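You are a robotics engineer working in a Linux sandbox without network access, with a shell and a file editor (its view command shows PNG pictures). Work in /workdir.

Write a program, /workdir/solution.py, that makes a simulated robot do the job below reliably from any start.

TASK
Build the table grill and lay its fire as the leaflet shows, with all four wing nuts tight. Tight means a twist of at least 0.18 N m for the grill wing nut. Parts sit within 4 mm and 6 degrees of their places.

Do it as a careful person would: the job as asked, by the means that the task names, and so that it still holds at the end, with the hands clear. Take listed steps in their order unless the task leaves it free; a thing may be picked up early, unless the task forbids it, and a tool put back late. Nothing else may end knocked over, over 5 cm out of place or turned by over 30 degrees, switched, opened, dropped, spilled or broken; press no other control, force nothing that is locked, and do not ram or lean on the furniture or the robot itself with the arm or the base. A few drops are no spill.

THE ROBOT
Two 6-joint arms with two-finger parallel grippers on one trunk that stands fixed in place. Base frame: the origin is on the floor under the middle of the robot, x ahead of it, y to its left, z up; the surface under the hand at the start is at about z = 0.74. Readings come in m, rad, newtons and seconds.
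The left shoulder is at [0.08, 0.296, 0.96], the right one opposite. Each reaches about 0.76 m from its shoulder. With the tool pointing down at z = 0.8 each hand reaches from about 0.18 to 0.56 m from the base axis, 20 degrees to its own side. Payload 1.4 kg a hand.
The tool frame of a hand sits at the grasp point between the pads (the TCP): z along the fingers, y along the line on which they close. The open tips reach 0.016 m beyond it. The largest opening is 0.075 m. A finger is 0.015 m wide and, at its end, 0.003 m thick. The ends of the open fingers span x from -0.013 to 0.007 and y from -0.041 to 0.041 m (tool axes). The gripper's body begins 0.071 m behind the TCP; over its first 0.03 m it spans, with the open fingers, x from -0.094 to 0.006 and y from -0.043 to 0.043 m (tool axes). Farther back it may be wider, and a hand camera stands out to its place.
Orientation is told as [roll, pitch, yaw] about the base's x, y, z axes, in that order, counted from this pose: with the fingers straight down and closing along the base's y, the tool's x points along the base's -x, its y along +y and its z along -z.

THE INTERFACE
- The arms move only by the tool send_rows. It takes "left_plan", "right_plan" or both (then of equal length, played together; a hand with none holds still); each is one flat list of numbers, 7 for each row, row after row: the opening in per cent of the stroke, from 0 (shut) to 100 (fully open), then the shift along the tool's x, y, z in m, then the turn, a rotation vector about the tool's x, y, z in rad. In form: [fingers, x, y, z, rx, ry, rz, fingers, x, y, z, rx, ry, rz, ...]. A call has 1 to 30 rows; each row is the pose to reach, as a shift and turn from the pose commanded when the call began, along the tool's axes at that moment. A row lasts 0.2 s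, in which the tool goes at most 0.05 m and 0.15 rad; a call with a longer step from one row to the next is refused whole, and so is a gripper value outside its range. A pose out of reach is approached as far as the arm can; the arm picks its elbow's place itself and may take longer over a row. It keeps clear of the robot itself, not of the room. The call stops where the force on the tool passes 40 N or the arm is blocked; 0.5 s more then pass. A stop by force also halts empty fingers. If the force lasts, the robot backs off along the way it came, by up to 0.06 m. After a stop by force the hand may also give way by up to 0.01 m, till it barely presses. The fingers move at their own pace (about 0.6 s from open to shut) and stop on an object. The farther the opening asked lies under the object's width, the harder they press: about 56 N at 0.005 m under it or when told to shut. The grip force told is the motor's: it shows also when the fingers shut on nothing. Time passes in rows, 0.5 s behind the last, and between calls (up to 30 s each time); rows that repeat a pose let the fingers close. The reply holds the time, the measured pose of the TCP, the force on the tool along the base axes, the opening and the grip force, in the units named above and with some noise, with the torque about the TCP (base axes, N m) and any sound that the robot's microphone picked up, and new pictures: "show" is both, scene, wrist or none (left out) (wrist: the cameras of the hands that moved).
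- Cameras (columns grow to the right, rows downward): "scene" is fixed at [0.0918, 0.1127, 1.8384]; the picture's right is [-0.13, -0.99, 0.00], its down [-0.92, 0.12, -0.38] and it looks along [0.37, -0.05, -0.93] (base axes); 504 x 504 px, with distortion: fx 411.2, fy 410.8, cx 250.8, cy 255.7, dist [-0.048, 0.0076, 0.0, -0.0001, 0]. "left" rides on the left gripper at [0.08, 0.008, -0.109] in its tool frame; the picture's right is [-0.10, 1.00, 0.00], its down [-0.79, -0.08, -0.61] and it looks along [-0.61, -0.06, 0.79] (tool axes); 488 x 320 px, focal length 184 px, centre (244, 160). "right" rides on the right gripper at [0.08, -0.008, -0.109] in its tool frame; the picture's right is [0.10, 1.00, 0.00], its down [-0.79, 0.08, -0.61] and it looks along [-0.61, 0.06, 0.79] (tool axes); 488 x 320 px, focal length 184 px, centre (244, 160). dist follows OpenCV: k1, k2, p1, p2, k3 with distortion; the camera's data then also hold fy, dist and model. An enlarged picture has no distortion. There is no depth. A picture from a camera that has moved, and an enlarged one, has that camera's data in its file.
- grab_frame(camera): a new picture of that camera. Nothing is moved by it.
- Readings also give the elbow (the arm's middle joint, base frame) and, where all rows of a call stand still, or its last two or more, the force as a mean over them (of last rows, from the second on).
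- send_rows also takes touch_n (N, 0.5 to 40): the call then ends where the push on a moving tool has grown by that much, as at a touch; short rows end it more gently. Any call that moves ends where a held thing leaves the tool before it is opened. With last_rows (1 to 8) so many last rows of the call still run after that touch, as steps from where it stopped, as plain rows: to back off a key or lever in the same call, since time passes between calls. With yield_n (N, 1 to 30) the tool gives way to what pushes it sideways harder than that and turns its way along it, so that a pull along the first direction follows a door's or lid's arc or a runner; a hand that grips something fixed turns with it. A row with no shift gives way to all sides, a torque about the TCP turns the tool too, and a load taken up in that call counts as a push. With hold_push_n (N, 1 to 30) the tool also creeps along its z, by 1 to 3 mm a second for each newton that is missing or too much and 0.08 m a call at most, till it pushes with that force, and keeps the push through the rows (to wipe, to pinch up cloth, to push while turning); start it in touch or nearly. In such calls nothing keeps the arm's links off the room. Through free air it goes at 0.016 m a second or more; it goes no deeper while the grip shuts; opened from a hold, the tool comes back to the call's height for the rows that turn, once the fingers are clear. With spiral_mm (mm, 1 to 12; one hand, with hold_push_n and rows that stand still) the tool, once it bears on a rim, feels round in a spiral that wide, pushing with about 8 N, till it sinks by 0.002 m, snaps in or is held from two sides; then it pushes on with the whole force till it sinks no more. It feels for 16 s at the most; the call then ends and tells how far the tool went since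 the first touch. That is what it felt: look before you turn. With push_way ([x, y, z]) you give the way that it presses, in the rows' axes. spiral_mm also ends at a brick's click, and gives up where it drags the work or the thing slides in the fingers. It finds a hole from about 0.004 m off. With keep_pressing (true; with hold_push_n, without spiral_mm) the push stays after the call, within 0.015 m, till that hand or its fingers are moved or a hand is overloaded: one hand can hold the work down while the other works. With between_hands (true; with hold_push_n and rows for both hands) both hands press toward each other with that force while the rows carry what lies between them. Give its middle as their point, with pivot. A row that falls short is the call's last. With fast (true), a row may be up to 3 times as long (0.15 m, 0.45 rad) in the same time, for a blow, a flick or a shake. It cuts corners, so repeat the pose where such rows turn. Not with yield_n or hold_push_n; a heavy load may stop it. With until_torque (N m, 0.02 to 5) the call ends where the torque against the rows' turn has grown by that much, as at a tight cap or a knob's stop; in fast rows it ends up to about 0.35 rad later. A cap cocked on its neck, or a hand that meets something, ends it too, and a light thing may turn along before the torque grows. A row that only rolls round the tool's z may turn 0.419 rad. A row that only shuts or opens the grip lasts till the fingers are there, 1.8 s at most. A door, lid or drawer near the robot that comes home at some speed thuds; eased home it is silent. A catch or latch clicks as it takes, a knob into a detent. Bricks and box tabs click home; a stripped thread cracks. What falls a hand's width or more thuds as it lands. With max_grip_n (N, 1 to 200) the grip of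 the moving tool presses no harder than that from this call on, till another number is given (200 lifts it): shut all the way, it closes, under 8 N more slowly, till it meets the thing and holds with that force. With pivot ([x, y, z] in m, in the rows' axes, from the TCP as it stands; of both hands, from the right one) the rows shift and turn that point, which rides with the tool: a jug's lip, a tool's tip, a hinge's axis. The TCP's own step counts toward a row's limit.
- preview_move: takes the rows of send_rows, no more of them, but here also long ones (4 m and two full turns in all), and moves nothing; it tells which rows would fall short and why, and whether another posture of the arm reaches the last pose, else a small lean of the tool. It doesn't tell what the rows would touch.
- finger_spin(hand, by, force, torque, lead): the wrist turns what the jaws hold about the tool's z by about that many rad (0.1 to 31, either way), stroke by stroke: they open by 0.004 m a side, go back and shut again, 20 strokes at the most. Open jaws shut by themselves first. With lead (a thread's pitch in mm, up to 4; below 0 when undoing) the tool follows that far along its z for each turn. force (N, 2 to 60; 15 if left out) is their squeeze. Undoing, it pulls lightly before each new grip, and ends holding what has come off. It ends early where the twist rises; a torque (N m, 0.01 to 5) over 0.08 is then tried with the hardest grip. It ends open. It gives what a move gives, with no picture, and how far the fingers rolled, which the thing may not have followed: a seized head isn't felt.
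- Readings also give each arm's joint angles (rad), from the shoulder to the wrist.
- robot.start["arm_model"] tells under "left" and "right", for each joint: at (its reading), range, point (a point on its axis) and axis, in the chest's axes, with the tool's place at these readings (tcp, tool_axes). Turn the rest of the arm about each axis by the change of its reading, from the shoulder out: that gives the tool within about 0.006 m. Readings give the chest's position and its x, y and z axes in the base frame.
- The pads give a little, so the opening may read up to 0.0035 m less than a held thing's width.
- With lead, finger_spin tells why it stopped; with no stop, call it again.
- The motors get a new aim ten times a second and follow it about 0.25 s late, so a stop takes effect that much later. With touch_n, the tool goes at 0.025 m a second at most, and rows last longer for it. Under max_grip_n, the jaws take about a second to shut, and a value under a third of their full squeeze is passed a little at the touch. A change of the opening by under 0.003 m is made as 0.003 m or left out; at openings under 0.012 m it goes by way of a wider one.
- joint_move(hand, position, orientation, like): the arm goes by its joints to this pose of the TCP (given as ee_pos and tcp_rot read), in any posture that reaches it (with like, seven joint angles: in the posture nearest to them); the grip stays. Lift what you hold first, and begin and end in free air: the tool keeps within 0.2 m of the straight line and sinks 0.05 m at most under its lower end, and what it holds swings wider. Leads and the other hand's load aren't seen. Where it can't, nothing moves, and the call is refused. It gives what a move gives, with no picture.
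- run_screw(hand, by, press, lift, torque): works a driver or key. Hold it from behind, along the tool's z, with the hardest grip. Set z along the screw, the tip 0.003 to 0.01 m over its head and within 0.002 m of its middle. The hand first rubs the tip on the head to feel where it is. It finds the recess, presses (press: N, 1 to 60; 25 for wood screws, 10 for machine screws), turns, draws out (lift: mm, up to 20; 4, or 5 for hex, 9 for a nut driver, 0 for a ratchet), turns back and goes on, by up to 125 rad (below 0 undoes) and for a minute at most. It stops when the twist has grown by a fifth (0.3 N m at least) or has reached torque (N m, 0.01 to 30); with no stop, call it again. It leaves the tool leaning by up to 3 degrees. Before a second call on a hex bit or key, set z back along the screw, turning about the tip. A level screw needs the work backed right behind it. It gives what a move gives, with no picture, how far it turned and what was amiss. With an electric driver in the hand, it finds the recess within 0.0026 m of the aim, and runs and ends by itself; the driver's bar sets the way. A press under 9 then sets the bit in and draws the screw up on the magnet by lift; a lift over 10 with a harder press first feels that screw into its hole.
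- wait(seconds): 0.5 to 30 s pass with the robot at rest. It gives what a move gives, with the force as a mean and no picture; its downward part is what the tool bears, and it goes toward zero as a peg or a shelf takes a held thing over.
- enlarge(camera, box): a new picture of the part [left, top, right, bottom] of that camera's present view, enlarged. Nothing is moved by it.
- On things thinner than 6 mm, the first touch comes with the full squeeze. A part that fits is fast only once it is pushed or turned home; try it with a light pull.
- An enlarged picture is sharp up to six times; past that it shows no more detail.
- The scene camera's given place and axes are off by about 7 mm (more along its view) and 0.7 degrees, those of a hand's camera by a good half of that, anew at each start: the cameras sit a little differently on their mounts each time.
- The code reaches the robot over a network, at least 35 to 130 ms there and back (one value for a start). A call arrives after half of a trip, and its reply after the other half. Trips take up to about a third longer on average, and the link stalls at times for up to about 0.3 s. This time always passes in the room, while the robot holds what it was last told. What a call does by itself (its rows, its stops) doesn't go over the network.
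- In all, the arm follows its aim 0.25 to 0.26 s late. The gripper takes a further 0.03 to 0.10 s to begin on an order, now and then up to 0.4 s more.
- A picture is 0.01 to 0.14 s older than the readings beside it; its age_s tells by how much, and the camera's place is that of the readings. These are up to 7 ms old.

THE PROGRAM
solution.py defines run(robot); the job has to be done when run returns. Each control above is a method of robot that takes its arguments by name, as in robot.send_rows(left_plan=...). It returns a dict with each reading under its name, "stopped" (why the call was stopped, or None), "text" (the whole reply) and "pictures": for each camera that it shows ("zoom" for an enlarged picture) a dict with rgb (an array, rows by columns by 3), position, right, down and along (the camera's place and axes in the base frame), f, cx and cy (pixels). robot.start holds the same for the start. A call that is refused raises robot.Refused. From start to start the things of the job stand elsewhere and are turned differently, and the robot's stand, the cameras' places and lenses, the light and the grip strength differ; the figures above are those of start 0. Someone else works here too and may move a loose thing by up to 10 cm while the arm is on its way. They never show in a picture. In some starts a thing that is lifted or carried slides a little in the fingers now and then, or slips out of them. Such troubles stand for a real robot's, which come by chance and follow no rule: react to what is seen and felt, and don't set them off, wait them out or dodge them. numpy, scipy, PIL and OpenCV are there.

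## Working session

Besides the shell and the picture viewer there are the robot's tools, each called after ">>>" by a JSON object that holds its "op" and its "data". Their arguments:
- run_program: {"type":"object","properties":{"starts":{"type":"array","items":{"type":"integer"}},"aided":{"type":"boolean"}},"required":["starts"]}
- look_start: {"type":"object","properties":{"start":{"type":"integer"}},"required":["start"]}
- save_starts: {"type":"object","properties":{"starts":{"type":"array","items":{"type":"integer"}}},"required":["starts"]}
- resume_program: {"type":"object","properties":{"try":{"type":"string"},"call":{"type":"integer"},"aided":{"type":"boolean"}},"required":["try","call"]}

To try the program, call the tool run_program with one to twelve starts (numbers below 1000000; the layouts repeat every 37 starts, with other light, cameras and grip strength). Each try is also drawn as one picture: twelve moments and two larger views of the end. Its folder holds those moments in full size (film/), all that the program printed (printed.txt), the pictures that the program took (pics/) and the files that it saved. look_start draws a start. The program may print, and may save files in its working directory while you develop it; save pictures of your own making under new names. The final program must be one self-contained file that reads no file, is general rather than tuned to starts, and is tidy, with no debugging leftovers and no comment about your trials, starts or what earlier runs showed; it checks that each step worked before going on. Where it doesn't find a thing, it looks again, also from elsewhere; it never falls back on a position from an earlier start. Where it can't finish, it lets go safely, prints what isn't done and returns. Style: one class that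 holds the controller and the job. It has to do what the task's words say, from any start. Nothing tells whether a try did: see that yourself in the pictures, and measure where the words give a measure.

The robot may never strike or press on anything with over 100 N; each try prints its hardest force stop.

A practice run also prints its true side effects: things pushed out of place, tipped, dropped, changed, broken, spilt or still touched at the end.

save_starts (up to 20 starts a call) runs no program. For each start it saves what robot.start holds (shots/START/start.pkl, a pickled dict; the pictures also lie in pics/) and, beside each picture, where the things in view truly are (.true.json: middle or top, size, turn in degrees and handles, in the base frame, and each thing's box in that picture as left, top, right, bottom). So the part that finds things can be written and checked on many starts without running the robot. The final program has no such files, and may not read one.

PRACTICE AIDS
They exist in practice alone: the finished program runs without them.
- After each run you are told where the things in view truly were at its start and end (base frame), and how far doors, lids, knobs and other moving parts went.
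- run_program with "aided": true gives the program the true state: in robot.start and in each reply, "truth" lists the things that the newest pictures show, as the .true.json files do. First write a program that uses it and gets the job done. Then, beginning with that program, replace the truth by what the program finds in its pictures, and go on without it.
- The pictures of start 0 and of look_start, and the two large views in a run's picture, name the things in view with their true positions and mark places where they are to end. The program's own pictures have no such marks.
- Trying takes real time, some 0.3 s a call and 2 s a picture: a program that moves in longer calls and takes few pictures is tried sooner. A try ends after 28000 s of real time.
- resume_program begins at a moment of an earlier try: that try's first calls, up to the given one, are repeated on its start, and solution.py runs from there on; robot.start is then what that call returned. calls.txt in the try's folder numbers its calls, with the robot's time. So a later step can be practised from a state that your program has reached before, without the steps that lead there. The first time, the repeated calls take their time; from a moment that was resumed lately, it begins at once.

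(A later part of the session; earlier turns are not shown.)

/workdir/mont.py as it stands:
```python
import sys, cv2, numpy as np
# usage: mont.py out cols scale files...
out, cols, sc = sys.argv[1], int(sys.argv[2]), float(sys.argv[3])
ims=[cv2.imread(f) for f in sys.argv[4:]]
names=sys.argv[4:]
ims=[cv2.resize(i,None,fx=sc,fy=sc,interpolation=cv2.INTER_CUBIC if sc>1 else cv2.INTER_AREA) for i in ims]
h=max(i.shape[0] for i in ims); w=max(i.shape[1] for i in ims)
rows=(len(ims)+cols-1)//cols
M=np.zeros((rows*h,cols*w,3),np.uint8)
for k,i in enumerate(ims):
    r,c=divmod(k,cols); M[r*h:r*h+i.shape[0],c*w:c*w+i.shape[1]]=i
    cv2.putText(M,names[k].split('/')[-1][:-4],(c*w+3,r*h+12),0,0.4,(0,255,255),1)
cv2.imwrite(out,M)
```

```bash
cd /workdir; grep -v "   see" runs/013_start0/log.txt | cut -c1-125 | head -120
```

```text
13 10s missing {}
32 44s left bias [-0.7 -3.   0.2 -0.6  0.7  0.5] lens [  2.5   0.7  -5.1   6.6  -1.5 -10.6]
52 73s right bias [-1.2 -5.3  5.1  0.   0.7 -1.3] lens [ 0.8 -1.7  5.3  3.3  1.2 -1.1]
52 73s == CHECKPOINT cal real 96 cpu 17
52 73s PLAN pan 4 left cost 0.0 seat [0. 0. 4.] pad [  0.  -39.2  12. ] tilt 0 yaws 30 -89 0.021500000000000002 0.02150000000
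68 89s width 0.0022
71 94s    high [-1.7  3.6 20.3  1.5 18.9  3. ] F [0.7, -0.1, 1.1]
87 102s    low [-0.1  0.6  5.  -2.1  2.5  1.4] F [-1.8, 0.1, -4.6]
87 102s == CHECKPOINT hover pan real 144 cpu 18
88 104s    down [-0.4 -1.  -0.8  3.  -4.6 -3. ] F [-1.7, 2.4, 2.3]
94 107s RESULT [-0.   0.3 -0.2 -0.2  3.7 -0.8]
94 107s == CHECKPOINT done pan real 151 cpu 18
94 107s PLAN leg 8 left cost 3.6 seat [100.  55.   4.] pad [ 0.  0. 44.] tilt 30 yaws 1 1 0.036000000000000004 0.036000000000
106 118s width 0.0151
109 121s    high [-2.4  3.8 32.1 12.7  7.1 -4.3] F [-5.5, 7.9, -1.1]
122 130s    low [-0.3  0.6 19.9 -0.5  4.9  1.6] F [6.6, -6.1, -2.4]
122 130s == CHECKPOINT hover leg real 194 cpu 19
123 132s    down [  1.5  -1.4  16.4   0.3 -10.2   0.8] F [0.7, -1.1, 4.6]
135 138s    low [-0.7  2.2 19.1  8.6 -0.1 -5.1] F [6.1, -5.6, -2.8]
136 140s    down [-0.9  0.1 16.   0.7  3.8 -0.3] F [-1.3, 0.3, 1.9]
150 148s    low [-0.2  0.8 19.9  1.9  3.9 13.2] F [-4.7, 5.4, -1.3]
151 150s    down [ 0.7 -1.6 15.9 -2.6 -4.  -2.3] F [4.0, -4.4, 5.2]
162 156s    low [-0.1 -0.2 21.  -1.3  5.5  6.4] F [-7.5, 8.0, -2.1]
163 158s    down [ 1.2 -1.7 15.9  1.1 -3.6 -3. ] F [1.5, -2.4, 3.7]
166 159s    bottom [  3.2  -1.4  16.2   2.  -12.9  -1.7] F [2.8, -2.7, 9.1]
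169 162s RESULT [ 1.9  0.4 -0.7 -2.9  8.9 -4.5]
169 162s == CHECKPOINT done leg real 258 cpu 20
169 162s PLAN leg 10 left cost 0.7 seat [100. -55.   4.] pad [ 0.  0. 44.] tilt 15 yaws 1 1 0.036000000000000004 0.0360000000
183 174s width 0.0153
186 177s    high [ 1.6 -0.  39.1 -3.5 -8.2  2.6] F [-0.5, 0.3, 1.2]
199 186s    low [ 0.5 -0.2 21.1 -3.   5.6 -1.7] F [-1.7, 1.0, 0.1]
199 186s == CHECKPOINT hover leg real 301 cpu 21
200 187s    down [ 1.6 -2.2 17.1 -3.1 -4.6  2.4] F [2.1, -1.4, 5.8]
214 196s    low [ -0.6   0.6  22.2   2.8   9.  -13.8] F [-2.4, 4.8, -1.5]
215 197s    down [-1.8 -0.7  9.8 -1.3  1.5  0.5] F [0.3, -0.5, 1.3]
218 199s    bottom [-0.7  0.1  0.  -4.2  1.8 -1.7] F [-1.5, 3.3, 1.3]
221 202s RESULT [ 0.   0.1  0.3 -0.1  0.6 -4. ]
221 202s == CHECKPOINT done leg real 336 cpu 22
221 202s PLAN leg 11 left cost 0.6 seat [-100.   55.    4.] pad [ 0.  0. 44.] tilt -8 yaws 91 91 0.036000000000000004 0.03600
235 216s width 0.0151
237 217s    high [-4.   1.2 30.7 10.3 12.   4. ] F [10.2, -0.6, -1.6]
250 226s    low [ 0.6 -0.1 20.9  3.5 -2.2 -4.4] F [1.1, -0.8, -1.3]
250 226s == CHECKPOINT hover leg real 380 cpu 23
251 227s    down [  1.    0.   15.  -10.4  -2.2   4.4] F [1.0, 0.4, 3.3]
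254 229s    bottom [  0.9  -1.5  14.3 -11.1  -4.8  -0.4] F [3.6, 1.8, 9.2]
257 232s RESULT [ 0.  0.  0. -0. -0.  0.]
257 232s == CHECKPOINT done leg real 390 cpu 23
257 232s PLAN leg 9 left cost 0.9 seat [-100.  -55.    4.] pad [ 0.  0. 44.] tilt -15 yaws 91 91 0.036000000000000004 0.03600
267 240s width 0.0151
269 242s    high [ -0.5  -3.9  35.6 -48.7  20.9  -5.7] F [-0.3, 0.1, 3.6]
282 251s    low [ -0.3  -0.2  22.  -10.3  -0.6   4. ] F [-0.7, 0.2, -1.2]
282 251s == CHECKPOINT hover leg real 427 cpu 24
283 253s    down [-0.6 -1.1 14.3 -8.2  1.9  1.3] F [-0.3, 1.2, 4.9]
286 254s    bottom [ 0.5 -1.5 13.8 -9.1 -3.9 -1.6] F [-2.4, 1.5, 10.0]
289 257s RESULT [  0.1   2.2  -0.1 -14.5  -0.4  -2.1]
289 257s == CHECKPOINT done leg real 439 cpu 24
289 257s PLAN bowl 3 left cost 0.0 seat [ 0.  0. 24.] pad [ 0.  48.5 28. ] tilt 0 yaws -81 -88 0.023 0.023
311 270s width 0.0029
316 274s    high [ -8.8  -3.6  37.  -12.1  36.9  -1.7] F [-0.7, 0.2, -1.2]
338 284s    low [-1.5  1.  26.8 -1.4 18.4 -3.1] F [0.6, -1.1, -4.9]
338 284s == CHECKPOINT hover bowl real 494 cpu 26
339 285s    down [-2.8  0.8 16.6  0.4 12.8  2.8] F [0.2, 0.2, -1.0]
348 287s    bottom [-0.7  0.9 -1.  -2.  10.   1.1] F [0.8, 0.2, 0.4]
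354 290s RESULT [ 1.2  1.2 -0.3 -1.5 19.8  6.2]
354 290s == CHECKPOINT done bowl real 510 cpu 26
354 290s PLAN handle 15 right cost 1.5 seat [100.   0.  69.] pad [0. 0. 9.] tilt 8 yaws 107 3 0.03 0.041999999999999996
371 310s width 0.0211
374 314s    high [-0.1  0.2 44.8 -9.7  4.  -0.7] F [-11.9, -7.4, -2.1]
385 319s    low [  0.3   0.1  27.8 -11.8   3.3  -0.5] F [-5.0, -3.1, 0.7]
385 319s == CHECKPOINT hover handle real 559 cpu 28
386 321s    down [ 0.7 -0.2 15.7 -2.6  3.   1. ] F [4.8, 4.4, -0.4]
391 323s    bottom [0.1 0.4 2.9 4.8 1.9 4.7] F [0.3, 1.0, 2.4]
395 326s RESULT [-2.1  0.5  1.3 -4.6 -0.2 27.2]
395 326s == CHECKPOINT done handle real 572 cpu 28
395 326s PLAN handle 14 left cost 0.3 seat [-100.    0.   69.] pad [0. 0. 9.] tilt 0 yaws -89 1 0.03 0.041999999999999996
415 347s width 0.0212
418 351s    high [  0.9  -1.2  48.1 -15.5   0.2  -2.7] F [-1.0, -0.6, 0.2]
432 359s    low [ 0.4 -0.1 28.3 -9.5  4.4 -0.3] F [-2.3, 0.1, 0.1]
432 359s == CHECKPOINT hover handle real 620 cpu 29
433 360s    down [-1.2  0.4 16.   2.1  3.8  1.6] F [0.1, -0.3, 1.8]
438 362s    bottom [-0.8  0.5 -2.   3.7  1.  -3.6] F [-2.1, 1.0, 0.9]
442 365s RESULT [ 1.2  2.5 -0.6  1.2  1.3 -6.2]
442 365s == CHECKPOINT done handle real 631 cpu 30
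442 365s == CHECKPOINT end real 631 cpu 30
```

View /workdir/runs/013_start0/film.png

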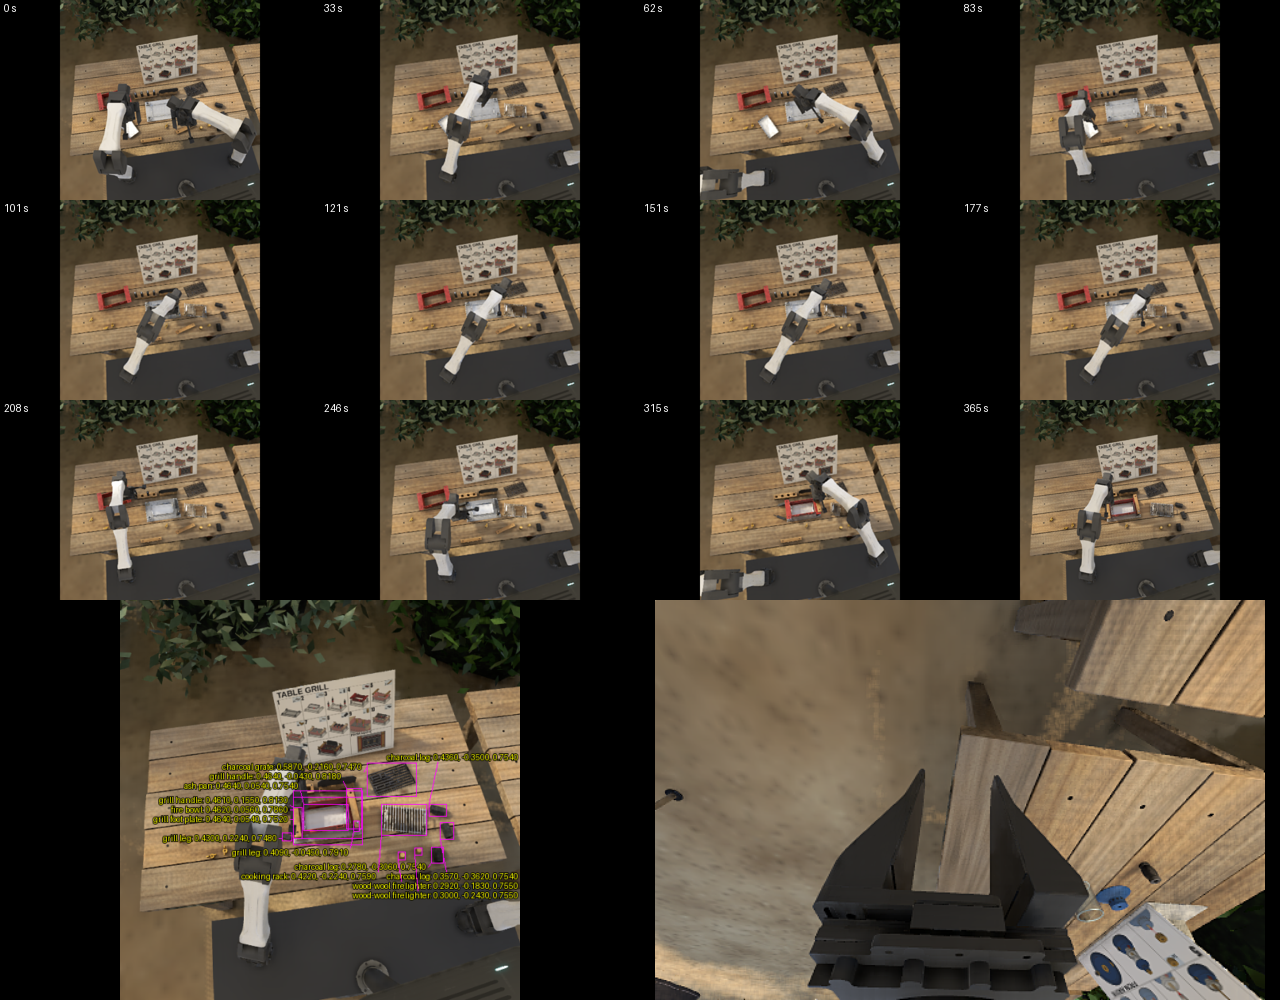

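```bash
cd /workdir; awk '$1>=222 && $1<=290' runs/013_start0/log.txt | cut -c1-110; cd runs/013_start0/o; ls | tr '\n' ' ' | cut -c1-900; python3 /workdir/mont.py /workdir/v/a.png 4 1 $(ls | awk '($1+0>=160 && $1+0<=166)||($1+0>=248 && $1+0<=256)||($1+0>=280&&$1+0<=287)' | head -12)
```

```text
223 206s    see leg 11 0.46 105 [-0.8 -1.2  0.7 -7.6 -2.2  3.7] m0.9
225 207s    see leg 11 0.42 148 [ 0.3  1.2 -0.5 -1.5  1.   3. ] m1.4
227 208s    see leg 11 0.41 154 [-1.4  2.7 -2.5  5.8 -1.7 -2.8] m2.9
235 216s    see leg 11 0.54 119 [-0.   0.2  0.4  2.5 16.2 -5.9] m0.8
235 216s width 0.0151
237 217s    see plate 1 0.76 429 [ 2.5  0.5  2.6  2.9 -3.5 -3.5] m1.9
237 217s    see leg 11 0.52 95 [ 0.  -0.  -0.   0.6 -0.1 -0.8] m0.2
237 217s    high [-4.   1.2 30.7 10.3 12.   4. ] F [10.2, -0.6, -1.6]
239 218s    see plate 1 0.73 159 [-1.3 -0.3 -1.  -3.4  0.2  2.9] m1.9
239 218s    see leg 11 0.50 120 [ 0.  -0.1  0.2  0.6  2.4 -2.5] m0.8
243 221s    see plate 1 0.83 162 [-0.3  0.1 -0.4 -0.4 -0.2  0.8] m0.6
243 221s    see leg 11 0.51 124 [ 0.  -0.   0.1 -2.1  0.4 -1.1] m0.5
247 224s    see plate 1 0.81 142 [ 0.  -0.3 -0.6 -1.4 -0.2  0.3] m0.8
247 224s    see leg 11 0.51 125 [-0.  -0.2 -0.   3.8 -1.7  0.7] m1.5
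250 226s    low [ 0.6 -0.1 20.9  3.5 -2.2 -4.4] F [1.1, -0.8, -1.3]
250 226s == CHECKPOINT hover leg real 380 cpu 23
251 227s    down [  1.    0.   15.  -10.4  -2.2   4.4] F [1.0, 0.4, 3.3]
252 227s    see plate 1 0.81 133 [-1.   0.5 -0.6 -0.1  0.4  1.9] m1.3
252 227s    see leg 11 0.49 108 [-0.  -0.  -0.  -1.5 -0.2 -0.4] m0.5
252 227s    seen [  0.9  -1.   15.1 -10.2  -3.4   2.2] F [1.0, 0.4, 3.3]
254 229s    see plate 1 0.84 93 [ 1.7 -0.6 -0.4 -0.7 -1.3 -2.4] m2.9
254 229s    see leg 11 0.46 109 [-0.1  0.  -0.1 -1.7 -0.6 -0.5] m0.7
254 229s    bottom [  0.9  -1.5  14.3 -11.1  -4.8  -0.4] F [3.6, 1.8, 9.2]
257 232s    see plate 1 0.67 440 [-0.4  0.7  0.7  3.3  1.9 -0.6] m1.2
257 232s    see leg 11 0.39 110 [0.5 0.1 0.  0.1 4.1 0. ] m0.6
257 232s RESULT [ 0.  0.  0. -0. -0.  0.]
257 232s == CHECKPOINT done leg real 390 cpu 23
257 232s PLAN leg 9 left cost 0.9 seat [-100.  -55.    4.] pad [ 0.  0. 44.] tilt -15 yaws 91 91 0.03600000000
259 234s    see leg 9 0.44 96 [-3.4 -0.3  0.3  2.3 -8.1 -1.7] m2.1
261 235s    see leg 9 0.40 133 [-0.5 -0.1  0.1 -3.8 -2.6  1.3] m0.8
263 236s    see leg 9 0.43 144 [-0.9  1.2 -0.5 -1.6 -0.5  0.3] m1.6
267 240s    see leg 9 0.39 123 [  3.7   1.4   0.2  41.7 -60.1  -9.4] m1.9
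267 240s width 0.0151
269 242s    see plate 1 0.75 507 [ 0.5 -1.1  0.3 -0.6 -0.5 -3.2] m0.9
269 242s    see leg 9 0.55 114 [ 0.  -0.  -0.   0.5  1.3 -1.8] m0.1
269 242s    high [ -0.5  -3.9  35.6 -48.7  20.9  -5.7] F [-0.3, 0.1, 3.6]
271 244s    see plate 1 0.81 307 [ 0.6 -0.3  0.5  0.6 -0.3 -1.4] m0.8
271 244s    see leg 9 0.42 136 [ 0.1  0.6  0.  -4.3  2.3 -4.5] m2.3
275 246s    see plate 1 0.81 316 [-1.1  0.6  0.6  1.3  1.   1.9] m1.8
275 246s    see leg 9 0.48 136 [-0.1  0.3  0.  -2.8  3.1 -2.7] m1.6
279 248s    see plate 1 0.81 326 [-0.9 -0.  -0.1 -0.7  0.5  1.1] m1.3
279 248s    see leg 9 0.49 135 [-0.2  0.4  0.1 -2.1  0.9  0.5] m1.7
282 251s    low [ -0.3  -0.2  22.  -10.3  -0.6   4. ] F [-0.7, 0.2, -1.2]
282 251s == CHECKPOINT hover leg real 427 cpu 24
283 253s    down [-0.6 -1.1 14.3 -8.2  1.9  1.3] F [-0.3, 1.2, 4.9]
284 253s    see plate 1 0.83 279 [ 1.  -0.9 -0.3 -1.2 -0.8 -2.2] m1.5
284 253s    see leg 9 0.46 114 [ 0.   0.2  0.1 -2.1  0.3 -1.4] m1.1
284 253s    seen [-0.3 -0.6 14.6 -5.5 -0.7  1.7] F [-0.3, 1.2, 4.9]
286 254s    see plate 1 0.82 280 [ 0.8 -0.2 -0.5 -0.4 -0.7 -1.7] m1.7
286 254s    see leg 9 0.38 122 [ 0.   0.3  0.1 -2.4  0.3  1.3] m1.5
286 254s    bottom [ 0.5 -1.5 13.8 -9.1 -3.9 -1.6] F [-2.4, 1.5, 10.0]
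289 257s    see plate 1 0.65 517 [-1.8  1.1  0.7  0.7  0.9  4.2] m1.9
289 257s    see leg 9 0.40 109 [  0.1   2.5  -0.1 -15.8  -0.5  -2.2] m2.8
289 257s RESULT [  0.1   2.2  -0.1 -14.5  -0.4  -2.1]
289 257s == CHECKPOINT done leg real 439 cpu 24
289 257s PLAN bowl 3 left cost 0.0 seat [ 0.  0. 24.] pad [ 0.  48.5 28. ] tilt 0 yaws -81 -88 0.023 0.023
0013.jpg 0016.jpg 0018.jpg 0020.jpg 0023.jpg 0026.jpg 0032.jpg 0037.jpg 0039.jpg 0041.jpg 0046.jpg 0048.jpg 0052.jpg 0057.jpg 0060.jpg 0063.jpg 0068.jpg 0071.jpg 0074.jpg 0079.jpg 0084.jpg 0090.jpg 0094.jpg 0097.jpg 0099.jpg 0101.jpg 0106.jpg 0109.jpg 0111.jpg 0115.jpg 0119.jpg 0124.jpg 0126.jpg 0128.jpg 0132.jpg 0137.jpg 0139.jpg 0143.jpg 0147.jpg 0152.jpg 0154.jpg 0158.jpg 0162.jpg 0164.jpg 0166.jpg 0169.jpg 0171.jpg 0173.jpg 0175.jpg 0183.jpg 0186.jpg 0188.jpg 0192.jpg 0196.jpg 0201.jpg 0203.jpg 0207.jpg 0211.jpg 0216.jpg 0218.jpg 0221.jpg 0223.jpg 0225.jpg 0227.jpg 0235.jpg 0237.jpg 0239.jpg 0243.jpg 0247.jpg 0252.jpg 0254.jpg 0257.jpg 0259.jpg 0261.jpg 0263.jpg 0267.jpg 0269.jpg 0271.jpg 0275.jpg 0279.jpg 0284.jpg 0286.jpg 0289.jpg 0295.jpg 0300.jpg 0305.jpg 0311.jpg 0316.jpg 0321.jpg 0328.jpg 0335.jpg 0343.jpg 0348.jpg 0354.jpg 0360.jpg 0363.jpg 0366.jpg 0371.jpg 0374.jpg 0377.jpg 
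```

View /workdir/v/a.png

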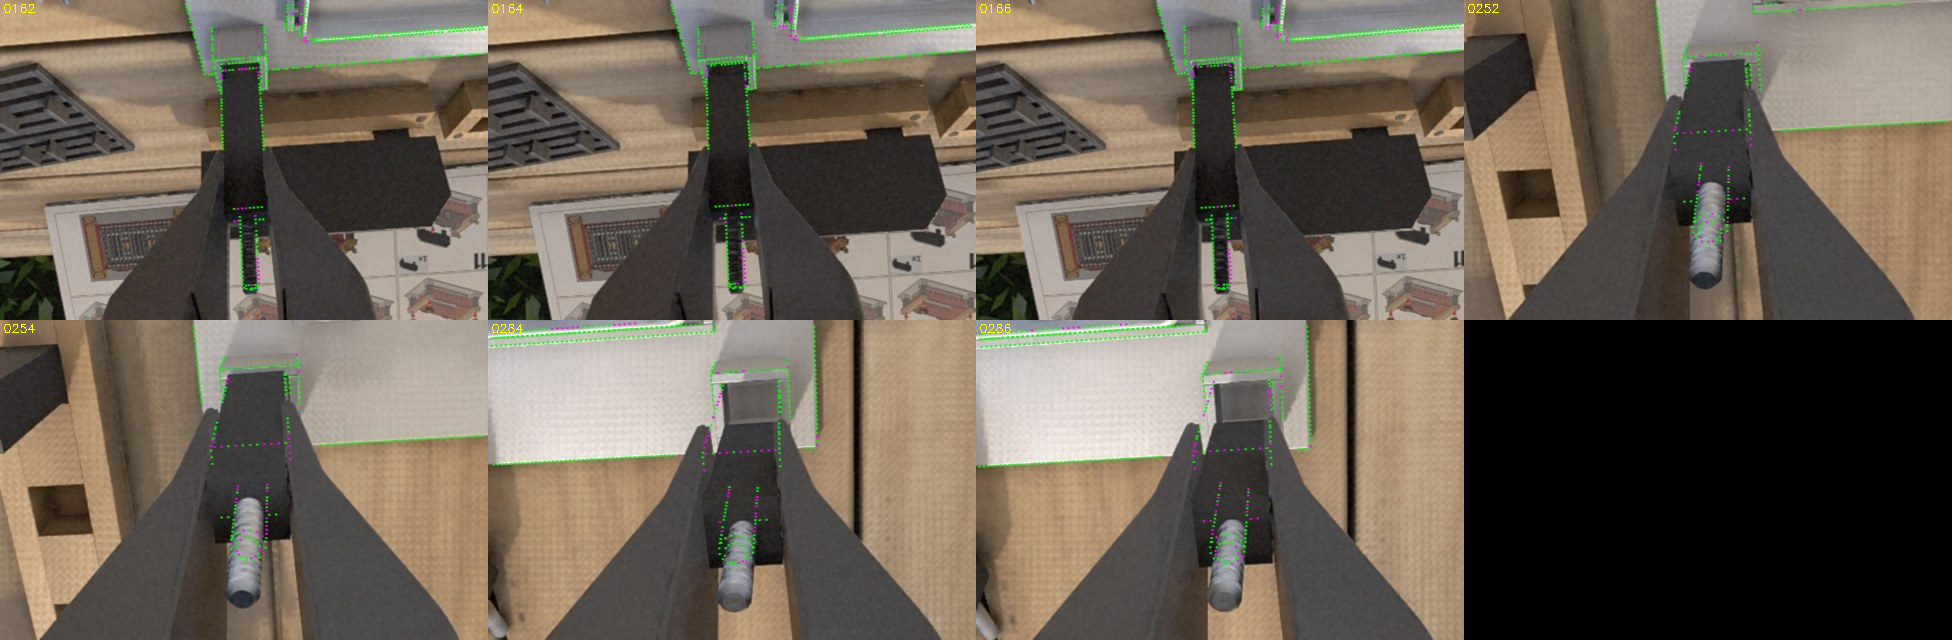

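```bash
cd /workdir/src; wc -l *.py
```

```text
  188 1_geometry.py
   83 2_parts.py
  281 3_vision.py
  151 4_arm.py
  572 5_job.py
   52 dev_base.py
    5 dev_cal.py
   23 dev_x1.py
 1355 total
```

```bash
cd /workdir/src; cat 1_geometry.py 2_parts.py
```

```text
"""Builds the table grill and lays its fire.

Every part has a small solid model. The cameras find the parts by fitting the models' edges, and one Kalman
filter holds the parts' poses together with the errors of the arms and the cameras. Each part is then taken
with a grip that is free of collisions at both ends, steered over its seat by sight, set in and checked.
"""
from functools import cache
from types import SimpleNamespace as Bag

import cv2
import numpy as np
from scipy.linalg import block_diag
from scipy.spatial import ConvexHull
from scipy.spatial.transform import Rotation

MM = 0.001
PI = np.pi
TABLE = 0.74
UP = np.array([0.0, 0.0, 1.0])


# ---------------------------------------------------------------- poses

def pose(position=(0, 0, 0), turn=(0, 0, 0)):
    """A 4x4 pose from a position and a rotation vector or matrix."""
    T = np.eye(4)
    turn = np.asarray(turn, float)
    T[:3, :3] = turn if turn.ndim == 2 else cv2.Rodrigues(turn)[0]
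    T[:3, 3] = position
    return T


def flat(x, y, z, yaw=0.0):
    return pose((x, y, z), (0, 0, yaw))


def inv(T):
    return pose(-T[:3, :3].T @ T[:3, 3], T[:3, :3].T)


def apply(T, points):
    return np.asarray(points, float) @ T[:3, :3].T + T[:3, 3]


def rotvec(T):
    return Rotation.from_matrix(T[:3, :3]).as_rotvec()


def step(v):
    """The pose of a shift and turn given as six numbers."""
    return pose(v[:3], v[3:])


def unstep(T):
    return np.r_[T[:3, 3], rotvec(T)]


def carry(T):
    """The 6x6 matrix that turns a small step of a frame at T into the same step of the outer frame."""
    R = T[:3, :3]
    return np.block([[R, np.cross(T[:3, 3], R.T).T], [np.zeros((3, 3)), R]])


def raised(T, height):
    return flat(0, 0, height) @ T


def yaw_of(T):
    return float(np.arctan2(T[1, 0], T[0, 0]))


def wrap(angle, period=2 * PI):
    return (angle + period / 2) % period - period / 2


def norm(v):
    return np.linalg.norm(v, axis=-1)


def spread_of(shift, turn):
    """Six standard deviations from shifts in mm and turns in mrad, each one number or three."""
    return np.r_[np.broadcast_to(shift, 3), np.broadcast_to(turn, 3)] * MM


# ---------------------------------------------------------------- solids

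def prism(outline, low, high, axis=2):
    """Corners (mm) of a convex outline drawn out along an axis."""
    outline = np.asarray(outline, float)
    return np.vstack([np.insert(outline, axis, end, axis=1) for end in (low, high)])


def block(x, y, z):
    """Corners of a box; a single number stands for the span from minus to plus that."""
    x, y, z = [(-s, s) if np.isscalar(s) else s for s in (x, y, z)]
    return prism([(a, b) for a in x for b in y], *z)


def ring(radius, centre=(0, 0), sides=16):
    angles = np.arange(sides) * 2 * PI / sides
    return np.c_[np.cos(angles), np.sin(angles)] * radius + centre


def mirrored(solids, *axes):
    for axis in axes:
        solids = solids + [s * np.where(np.arange(3) == axis, -1, 1) for s in solids]
    return solids


def walls(half_x, half_y, thick, z, centre=(0, 0)):
    """Four walls round a rectangle with these inner half sizes."""
    sides = mirrored([block((half_x, half_x + thick), half_y + thick, z)], 0)
    sides += mirrored([block(half_x, (half_y, half_y + thick), z)], 1)
    return [s + (*centre, 0) for s in sides]


def depth_in(planes, points):
    """How deep each point lies in a union of convex solids (negative outside)."""
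    return -(np.tensordot(points, planes[..., :3], (1, 2)) + planes[..., 3]).max(2).min(1)


def shape(solids, holes=(), spacing=1.5):
    """Half-spaces, points along the real edges and inner points of a union of convex solids.

    A hole is (x, y, z, radius): a circle drawn on a face that looks up.
    """
    faces, edges = [], []
    for corners in solids:
        hull = ConvexHull(corners * MM)
        faces.append(np.unique(hull.equations.round(7), axis=0))
        for i, neighbours in enumerate(hull.neighbors):
            for k, j in enumerate(neighbours):
                first, second = hull.equations[i, :3], hull.equations[j, :3]
                if i < j and first @ second < 0.9999:
                    edges.append((*hull.points[np.delete(hull.simplices[i], k)], first, second))
    most = max(len(f) for f in faces)
    planes = np.array([f[np.arange(most) % len(f)] for f in faces])
    solid_edges = len(edges)
    for x, y, z, radius in holes:
        rim = np.insert(ring(radius, (x, y)), 2, z, axis=1) * MM
        for a, b in zip(rim, np.roll(rim, 1, 0)):
            inward = np.array([x, y, z]) * MM - (a + b) / 2
            edges.append((a, b, UP, inward / norm(inward)))
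    start, end, first, second = np.array(edges).transpose(1, 0, 2)
    length = norm(end - start)
    count = np.maximum(1, (length / (spacing * MM)).round()).astype(int)
    edge = np.repeat(np.arange(len(edges)), count)
    along = np.concatenate([(np.arange(n) + 0.5) / n for n in count])
    points = start[edge] + along[:, None] * (end - start)[edge]
    tangent, first, second = ((end - start) / length[:, None])[edge], first[edge], second[edge]
    # Where solids adjoin, an edge that has matter on half or all of its round is a seam.
    side = np.cross(tangent, first)
    filled = sum(depth_in(planes, points + 0.0002 * (np.cos(a) * first + np.sin(a) * side)) > 0
                 for a in (np.arange(8) + 0.5) * PI / 4)
    soft = (first * second).sum(1) > 0.8
    alone = depth_in(planes, points + 0.0002 * (first + second)) < 0
    keep = (edge >= solid_edges) | (alone & (soft | (filled != 4)))
    corners = np.vstack(solids) * MM
    low, high = corners.min(0), corners.max(0)
    inner = np.random.default_rng(0).uniform(low, high, (3000, 3))
    inner = inner[depth_in(planes, inner) > 0]
    cloud = points[np.unique((points / 0.003).round(), axis=0, return_index=True)[1]]
    return Bag(planes=planes, points=points[keep], tangent=tangent[keep], first=first[keep], second=second[keep],
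               soft=soft[keep], span=(length / count)[edge][keep], low=low, high=high, cloud=cloud,
               solids=[s * MM for s in solids], box=block(*zip(low, high)), inner=inner[:40])


def clearance(body, points, far=0.03):
    """How far the nearest of the points (in the body's frame) lies outside the body, at most far."""
    near = points[((points > body.low - far) & (points < body.high + far)).all(1)]
    return min(far, -depth_in(body.planes, near).max()) if len(near) else far


def hidden(body, eye, points, margin=-0.00015):
    """Which points the body, grown by the margin, hides from the eye (all in its frame)."""
    rays = (points - eye).astype(np.float32)
    result = np.zeros(len(points), bool)
    with np.errstate(divide="ignore", invalid="ignore"):
        ends = np.sort([(body.low - 0.004 - eye) / rays, (body.high + 0.004 - eye) / rays], axis=0)
        near = np.flatnonzero(ends[0].max(1) < np.minimum(ends[1].min(1), 1))
        if not len(near):
            return result
        rate = np.tensordot(body.planes[..., :3].astype(np.float32), rays[near], (2, 1))
        meet = (margin - body.planes[..., 3] - body.planes[..., :3] @ eye)[..., None].astype(np.float32) / rate
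    enter = np.where(rate < 0, meet, 0).max(1)
    leave = np.where(rate >= 0, meet, 1).min(1)
    result[near] = (enter < np.minimum(leave, 1)).any(0)
    return result
# ---------------------------------------------------------------- the parts (mm, origin at the middle of the foot)

CORNERS = [(100, 55), (100, -55), (-100, 55), (-100, -55)]
PLATE = ([block(120, 75, (0, 3.9))] + walls(76.8, 41.8, 2.4, (3.9, 8.1))
         + mirrored(walls(8.6, 8.6, 2.7, (3.9, 21.9), CORNERS[0]), 0, 1))
PAN_RIMS = [[(70 + r, 0), *ring(r, (70, 35), 12)[:4], (0, 35 + r)] for r in (5, 3.5)]
PAN = [block(73.5, 38.5, (0, 2))] + mirrored(
    [prism([rim[k + i] for rim in PAN_RIMS for i in (0, 1)], 0, 16) for k in range(5)], 0, 1)
LEG = [block(8, 8, (0, 62)), np.r_[prism(ring(3), 62, 89), prism(ring(2), 89, 90)]]
STUD_TIP = (0, 0, 0.088)
BOWL = (walls(82, 47, 3, (0, 45)) + mirrored([block(82, (39, 47), (0, 3))], 1)
        + mirrored([block((85, 115), 68, (42, 45)), block((31.5, 34.5), (50, 54), (20, 45)),
                    block((55.5, 58.5), (50, 54), (20, 45)), block((31.5, 58.5), (54, 57), (20, 45))], 0))
HANDLE = [block(11, 70, (0, 14))]
NUT = [prism(ring(8), 0, 10)] + mirrored([prism([(5, 1), (8, 1), (17, 8), (17, 18), (9, 18), (5, 10)], -2, 2, 1)], 0)
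GRATE = (mirrored([block((76, 80), 45.5, (0, 5))], 0) + mirrored([block(76, (41.5, 45.5), (0, 5))], 1)
         + [block(76, (y - 3.4, y + 3.4), (0, 5)) for y in range(-33, 34, 11)]
         + mirrored([block((x - 1.25, x + 1.25), (12, 28.4), (5, 15)) for x in (17.2, 34.8, 69.5)], 0, 1))
LOG = [prism(ring(16, (0, 13.86), 6), -25, 25, 1)]
LIGHTER = [np.r_[prism(ring(9, sides=24), 2.4, 27.6), prism(ring(8, sides=24), 0, 30)]]
RACK = ([prism(ring(1.5, (k * 9.8, 6.3), 12), -49.5, 49.5, 1) for k in range(-8, 9)]
        + mirrored([block(80, (42.4, 45.6), (0, 4.6))], 1)
        + mirrored([prism(ring(2.5, (68.4, 34.3), 12), -19, 19, 1)], 0)
        + mirrored([prism(ring(2.5, (68.4, 22), 12), 6.3, 31.3)], 0, 1))
SHIELD = ([prism([(s * x, z) for s in (1, -1) for x, z in ((70, 24), (70, 62), (56, 78))], -1.5, 1.5, 1)]
          + mirrored([block((35, 55), 1.5, (0, 24))], 0))
LEG_STAND = [block(88, 17.5, (0, 24))]
SHIELD_STAND = [block(65, 17.5, (0, 24))]
LEAFLET = [prism([(15 * k + x, 25.6 * k + z) for k in (strip, strip + 1) for x, z in ((0, 2), (3, 0))], -209, 209, 1)
           for strip in range(10)]
TRUNK = [block((-100, 152), 430, (810, 856))]

# Colours as log(R/G), log(G/B), log(G), less those of the table top: the mean, then the scatter.
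STEEL = (-0.17, -0.22, 0.7), (0.1, 0.14, 0.8)
IRON = (-0.15, -0.25, -0.8), (0.12, 0.16, 0.7)
PAPER = (-0.14, -0.14, 0.6), (0.1, 0.14, 0.8)
RED = (0.6, -0.18, -0.5), (0.25, 0.2, 1.0)
BEECH = (0.09, 0.16, 0.1), (0.09, 0.14, 0.7)
WOOL = (0.0, 0.22, 0.2), (0.08, 0.14, 0.7)
BRASS = (0.15, 0.7, -0.3), (0.2, 0.35, 1.2)


def kind(solids, colour, period=PI, holes=(), spacing=1.5, load=None, **more):
    """A kind of thing; it looks the same when turned by the period about its z. A stand is known by its load."""
    body = looks = shape(solids, holes, spacing)
    if load:
        loaded = [solid + place for place in load[2] for solid in load[1]]
        looks, inner = shape(solids + loaded), shape(loaded).inner
        looks.inner = inner[inner[:, 2] > body.high[2]]
    return Bag(body=body, looks=looks, colour=np.array(colour), period=period, load=load, **more)


# Seats are places on the foot plate. Lead is how far over its seat a part first meets what guides it.
# A grip is the point between the pads, the angle of the line they close on, the width there and a cost.
KINDS = {
    "trunk": kind(TRUNK, IRON, spacing=8),
    "plate": kind(PLATE, STEEL),
    "leaflet": kind(LEAFLET, PAPER, 2 * PI, spacing=4),
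    "leg stand": kind(LEG_STAND, IRON, load=("leg", LEG, [(x, 0, 4) for x in (-66, -22, 22, 66)])),
    "shield stand": kind(SHIELD_STAND, IRON, load=("shield", SHIELD, [(0, 0, 4)])),
    "pan": kind(PAN, STEEL, seats=[(0, 0, 4)], lead=4.2,
                grips=[(x, y, 12, PI / 2, 1.5, abs(x) / 60) for x in (0, 30, -30, 55, -55) for y in (39.25, -39.25)]
                + [(x, 0, 12, 0, 1.5, 1) for x in (74.25, -74.25)]),
    "leg": kind(LEG, IRON, PI / 2, seats=[(*corner, 4) for corner in CORNERS], lead=18,
                grips=[(0, 0, z, angle, 16, abs(z - 44) / 40) for angle in (0, PI / 2) for z in (44, 53)]),
    "bowl": kind(BOWL, RED, 2 * PI, [(*corner, 45, 4) for corner in CORNERS], seats=[(0, 0, 24)], lead=28,
                 grips=[(x, y, 28, PI / 2, 3, abs(x) / 30) for x in (0, 18, -18, 40, -40, 65, -65)
                        for y in (48.5, -48.5)]),
    "handle": kind(HANDLE, BEECH, PI, [(0, y, 14, 3.8) for y in (55, -55)], seats=[(100, 0, 69), (-100, 0, 69)],
                   lead=25, grips=[(0, y, 9, 0, 22, abs(y) / 40) for y in (0, 22, -22)]),
    "nut": kind(NUT, BRASS, PI, [(0, 0, 10, 3.3)], 1.0, seats=[(*corner, 83) for corner in CORNERS], lead=11,
                grips=[(0, 0, 8, PI / 2, 16, 0)]),
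    "grate": kind(GRATE, IRON, seats=[(0, 0, 27)], lead=42, grips=[(0, y, 12.5, 0, 36.9, 0) for y in (20, -20)]),
    "log": kind(LOG, IRON, seats=[(x, 0, 32) for x in (0, 52, -52)], lead=10, grips=[(0, 0, 15, PI / 2, 50, 0)]),
    "lighter": kind(LIGHTER, WOOL, PI / 12, spacing=1.0, seats=[(26, 0, 32), (-26, 0, 32)], lead=20,
                    grips=[(0, 0, 24, angle, 18, 0) for angle in np.arange(12) * PI / 12]),
    "rack": kind(RACK, STEEL, seats=[(0, 0, 64.2)], lead=5,
                 grips=[(x, y, 18, *way) for x in (68.4, -68.4)
                        for y, *way in ((0, PI / 2, 49, 0), (22, 0, 5, 0.5), (-22, 0, 5, 0.5))]),
    "shield": kind(SHIELD, IRON, seats=[(0, 52, 45)], lead=24,
                   grips=[(x, 0, 62, PI / 2, 3, abs(x) / 40) for x in (0, 25, -25, 48, -48)]),
}
ORDER = ["pan", "leg", "bowl", "handle", "nut", "grate", "log", "lighter", "rack", "shield"]
```

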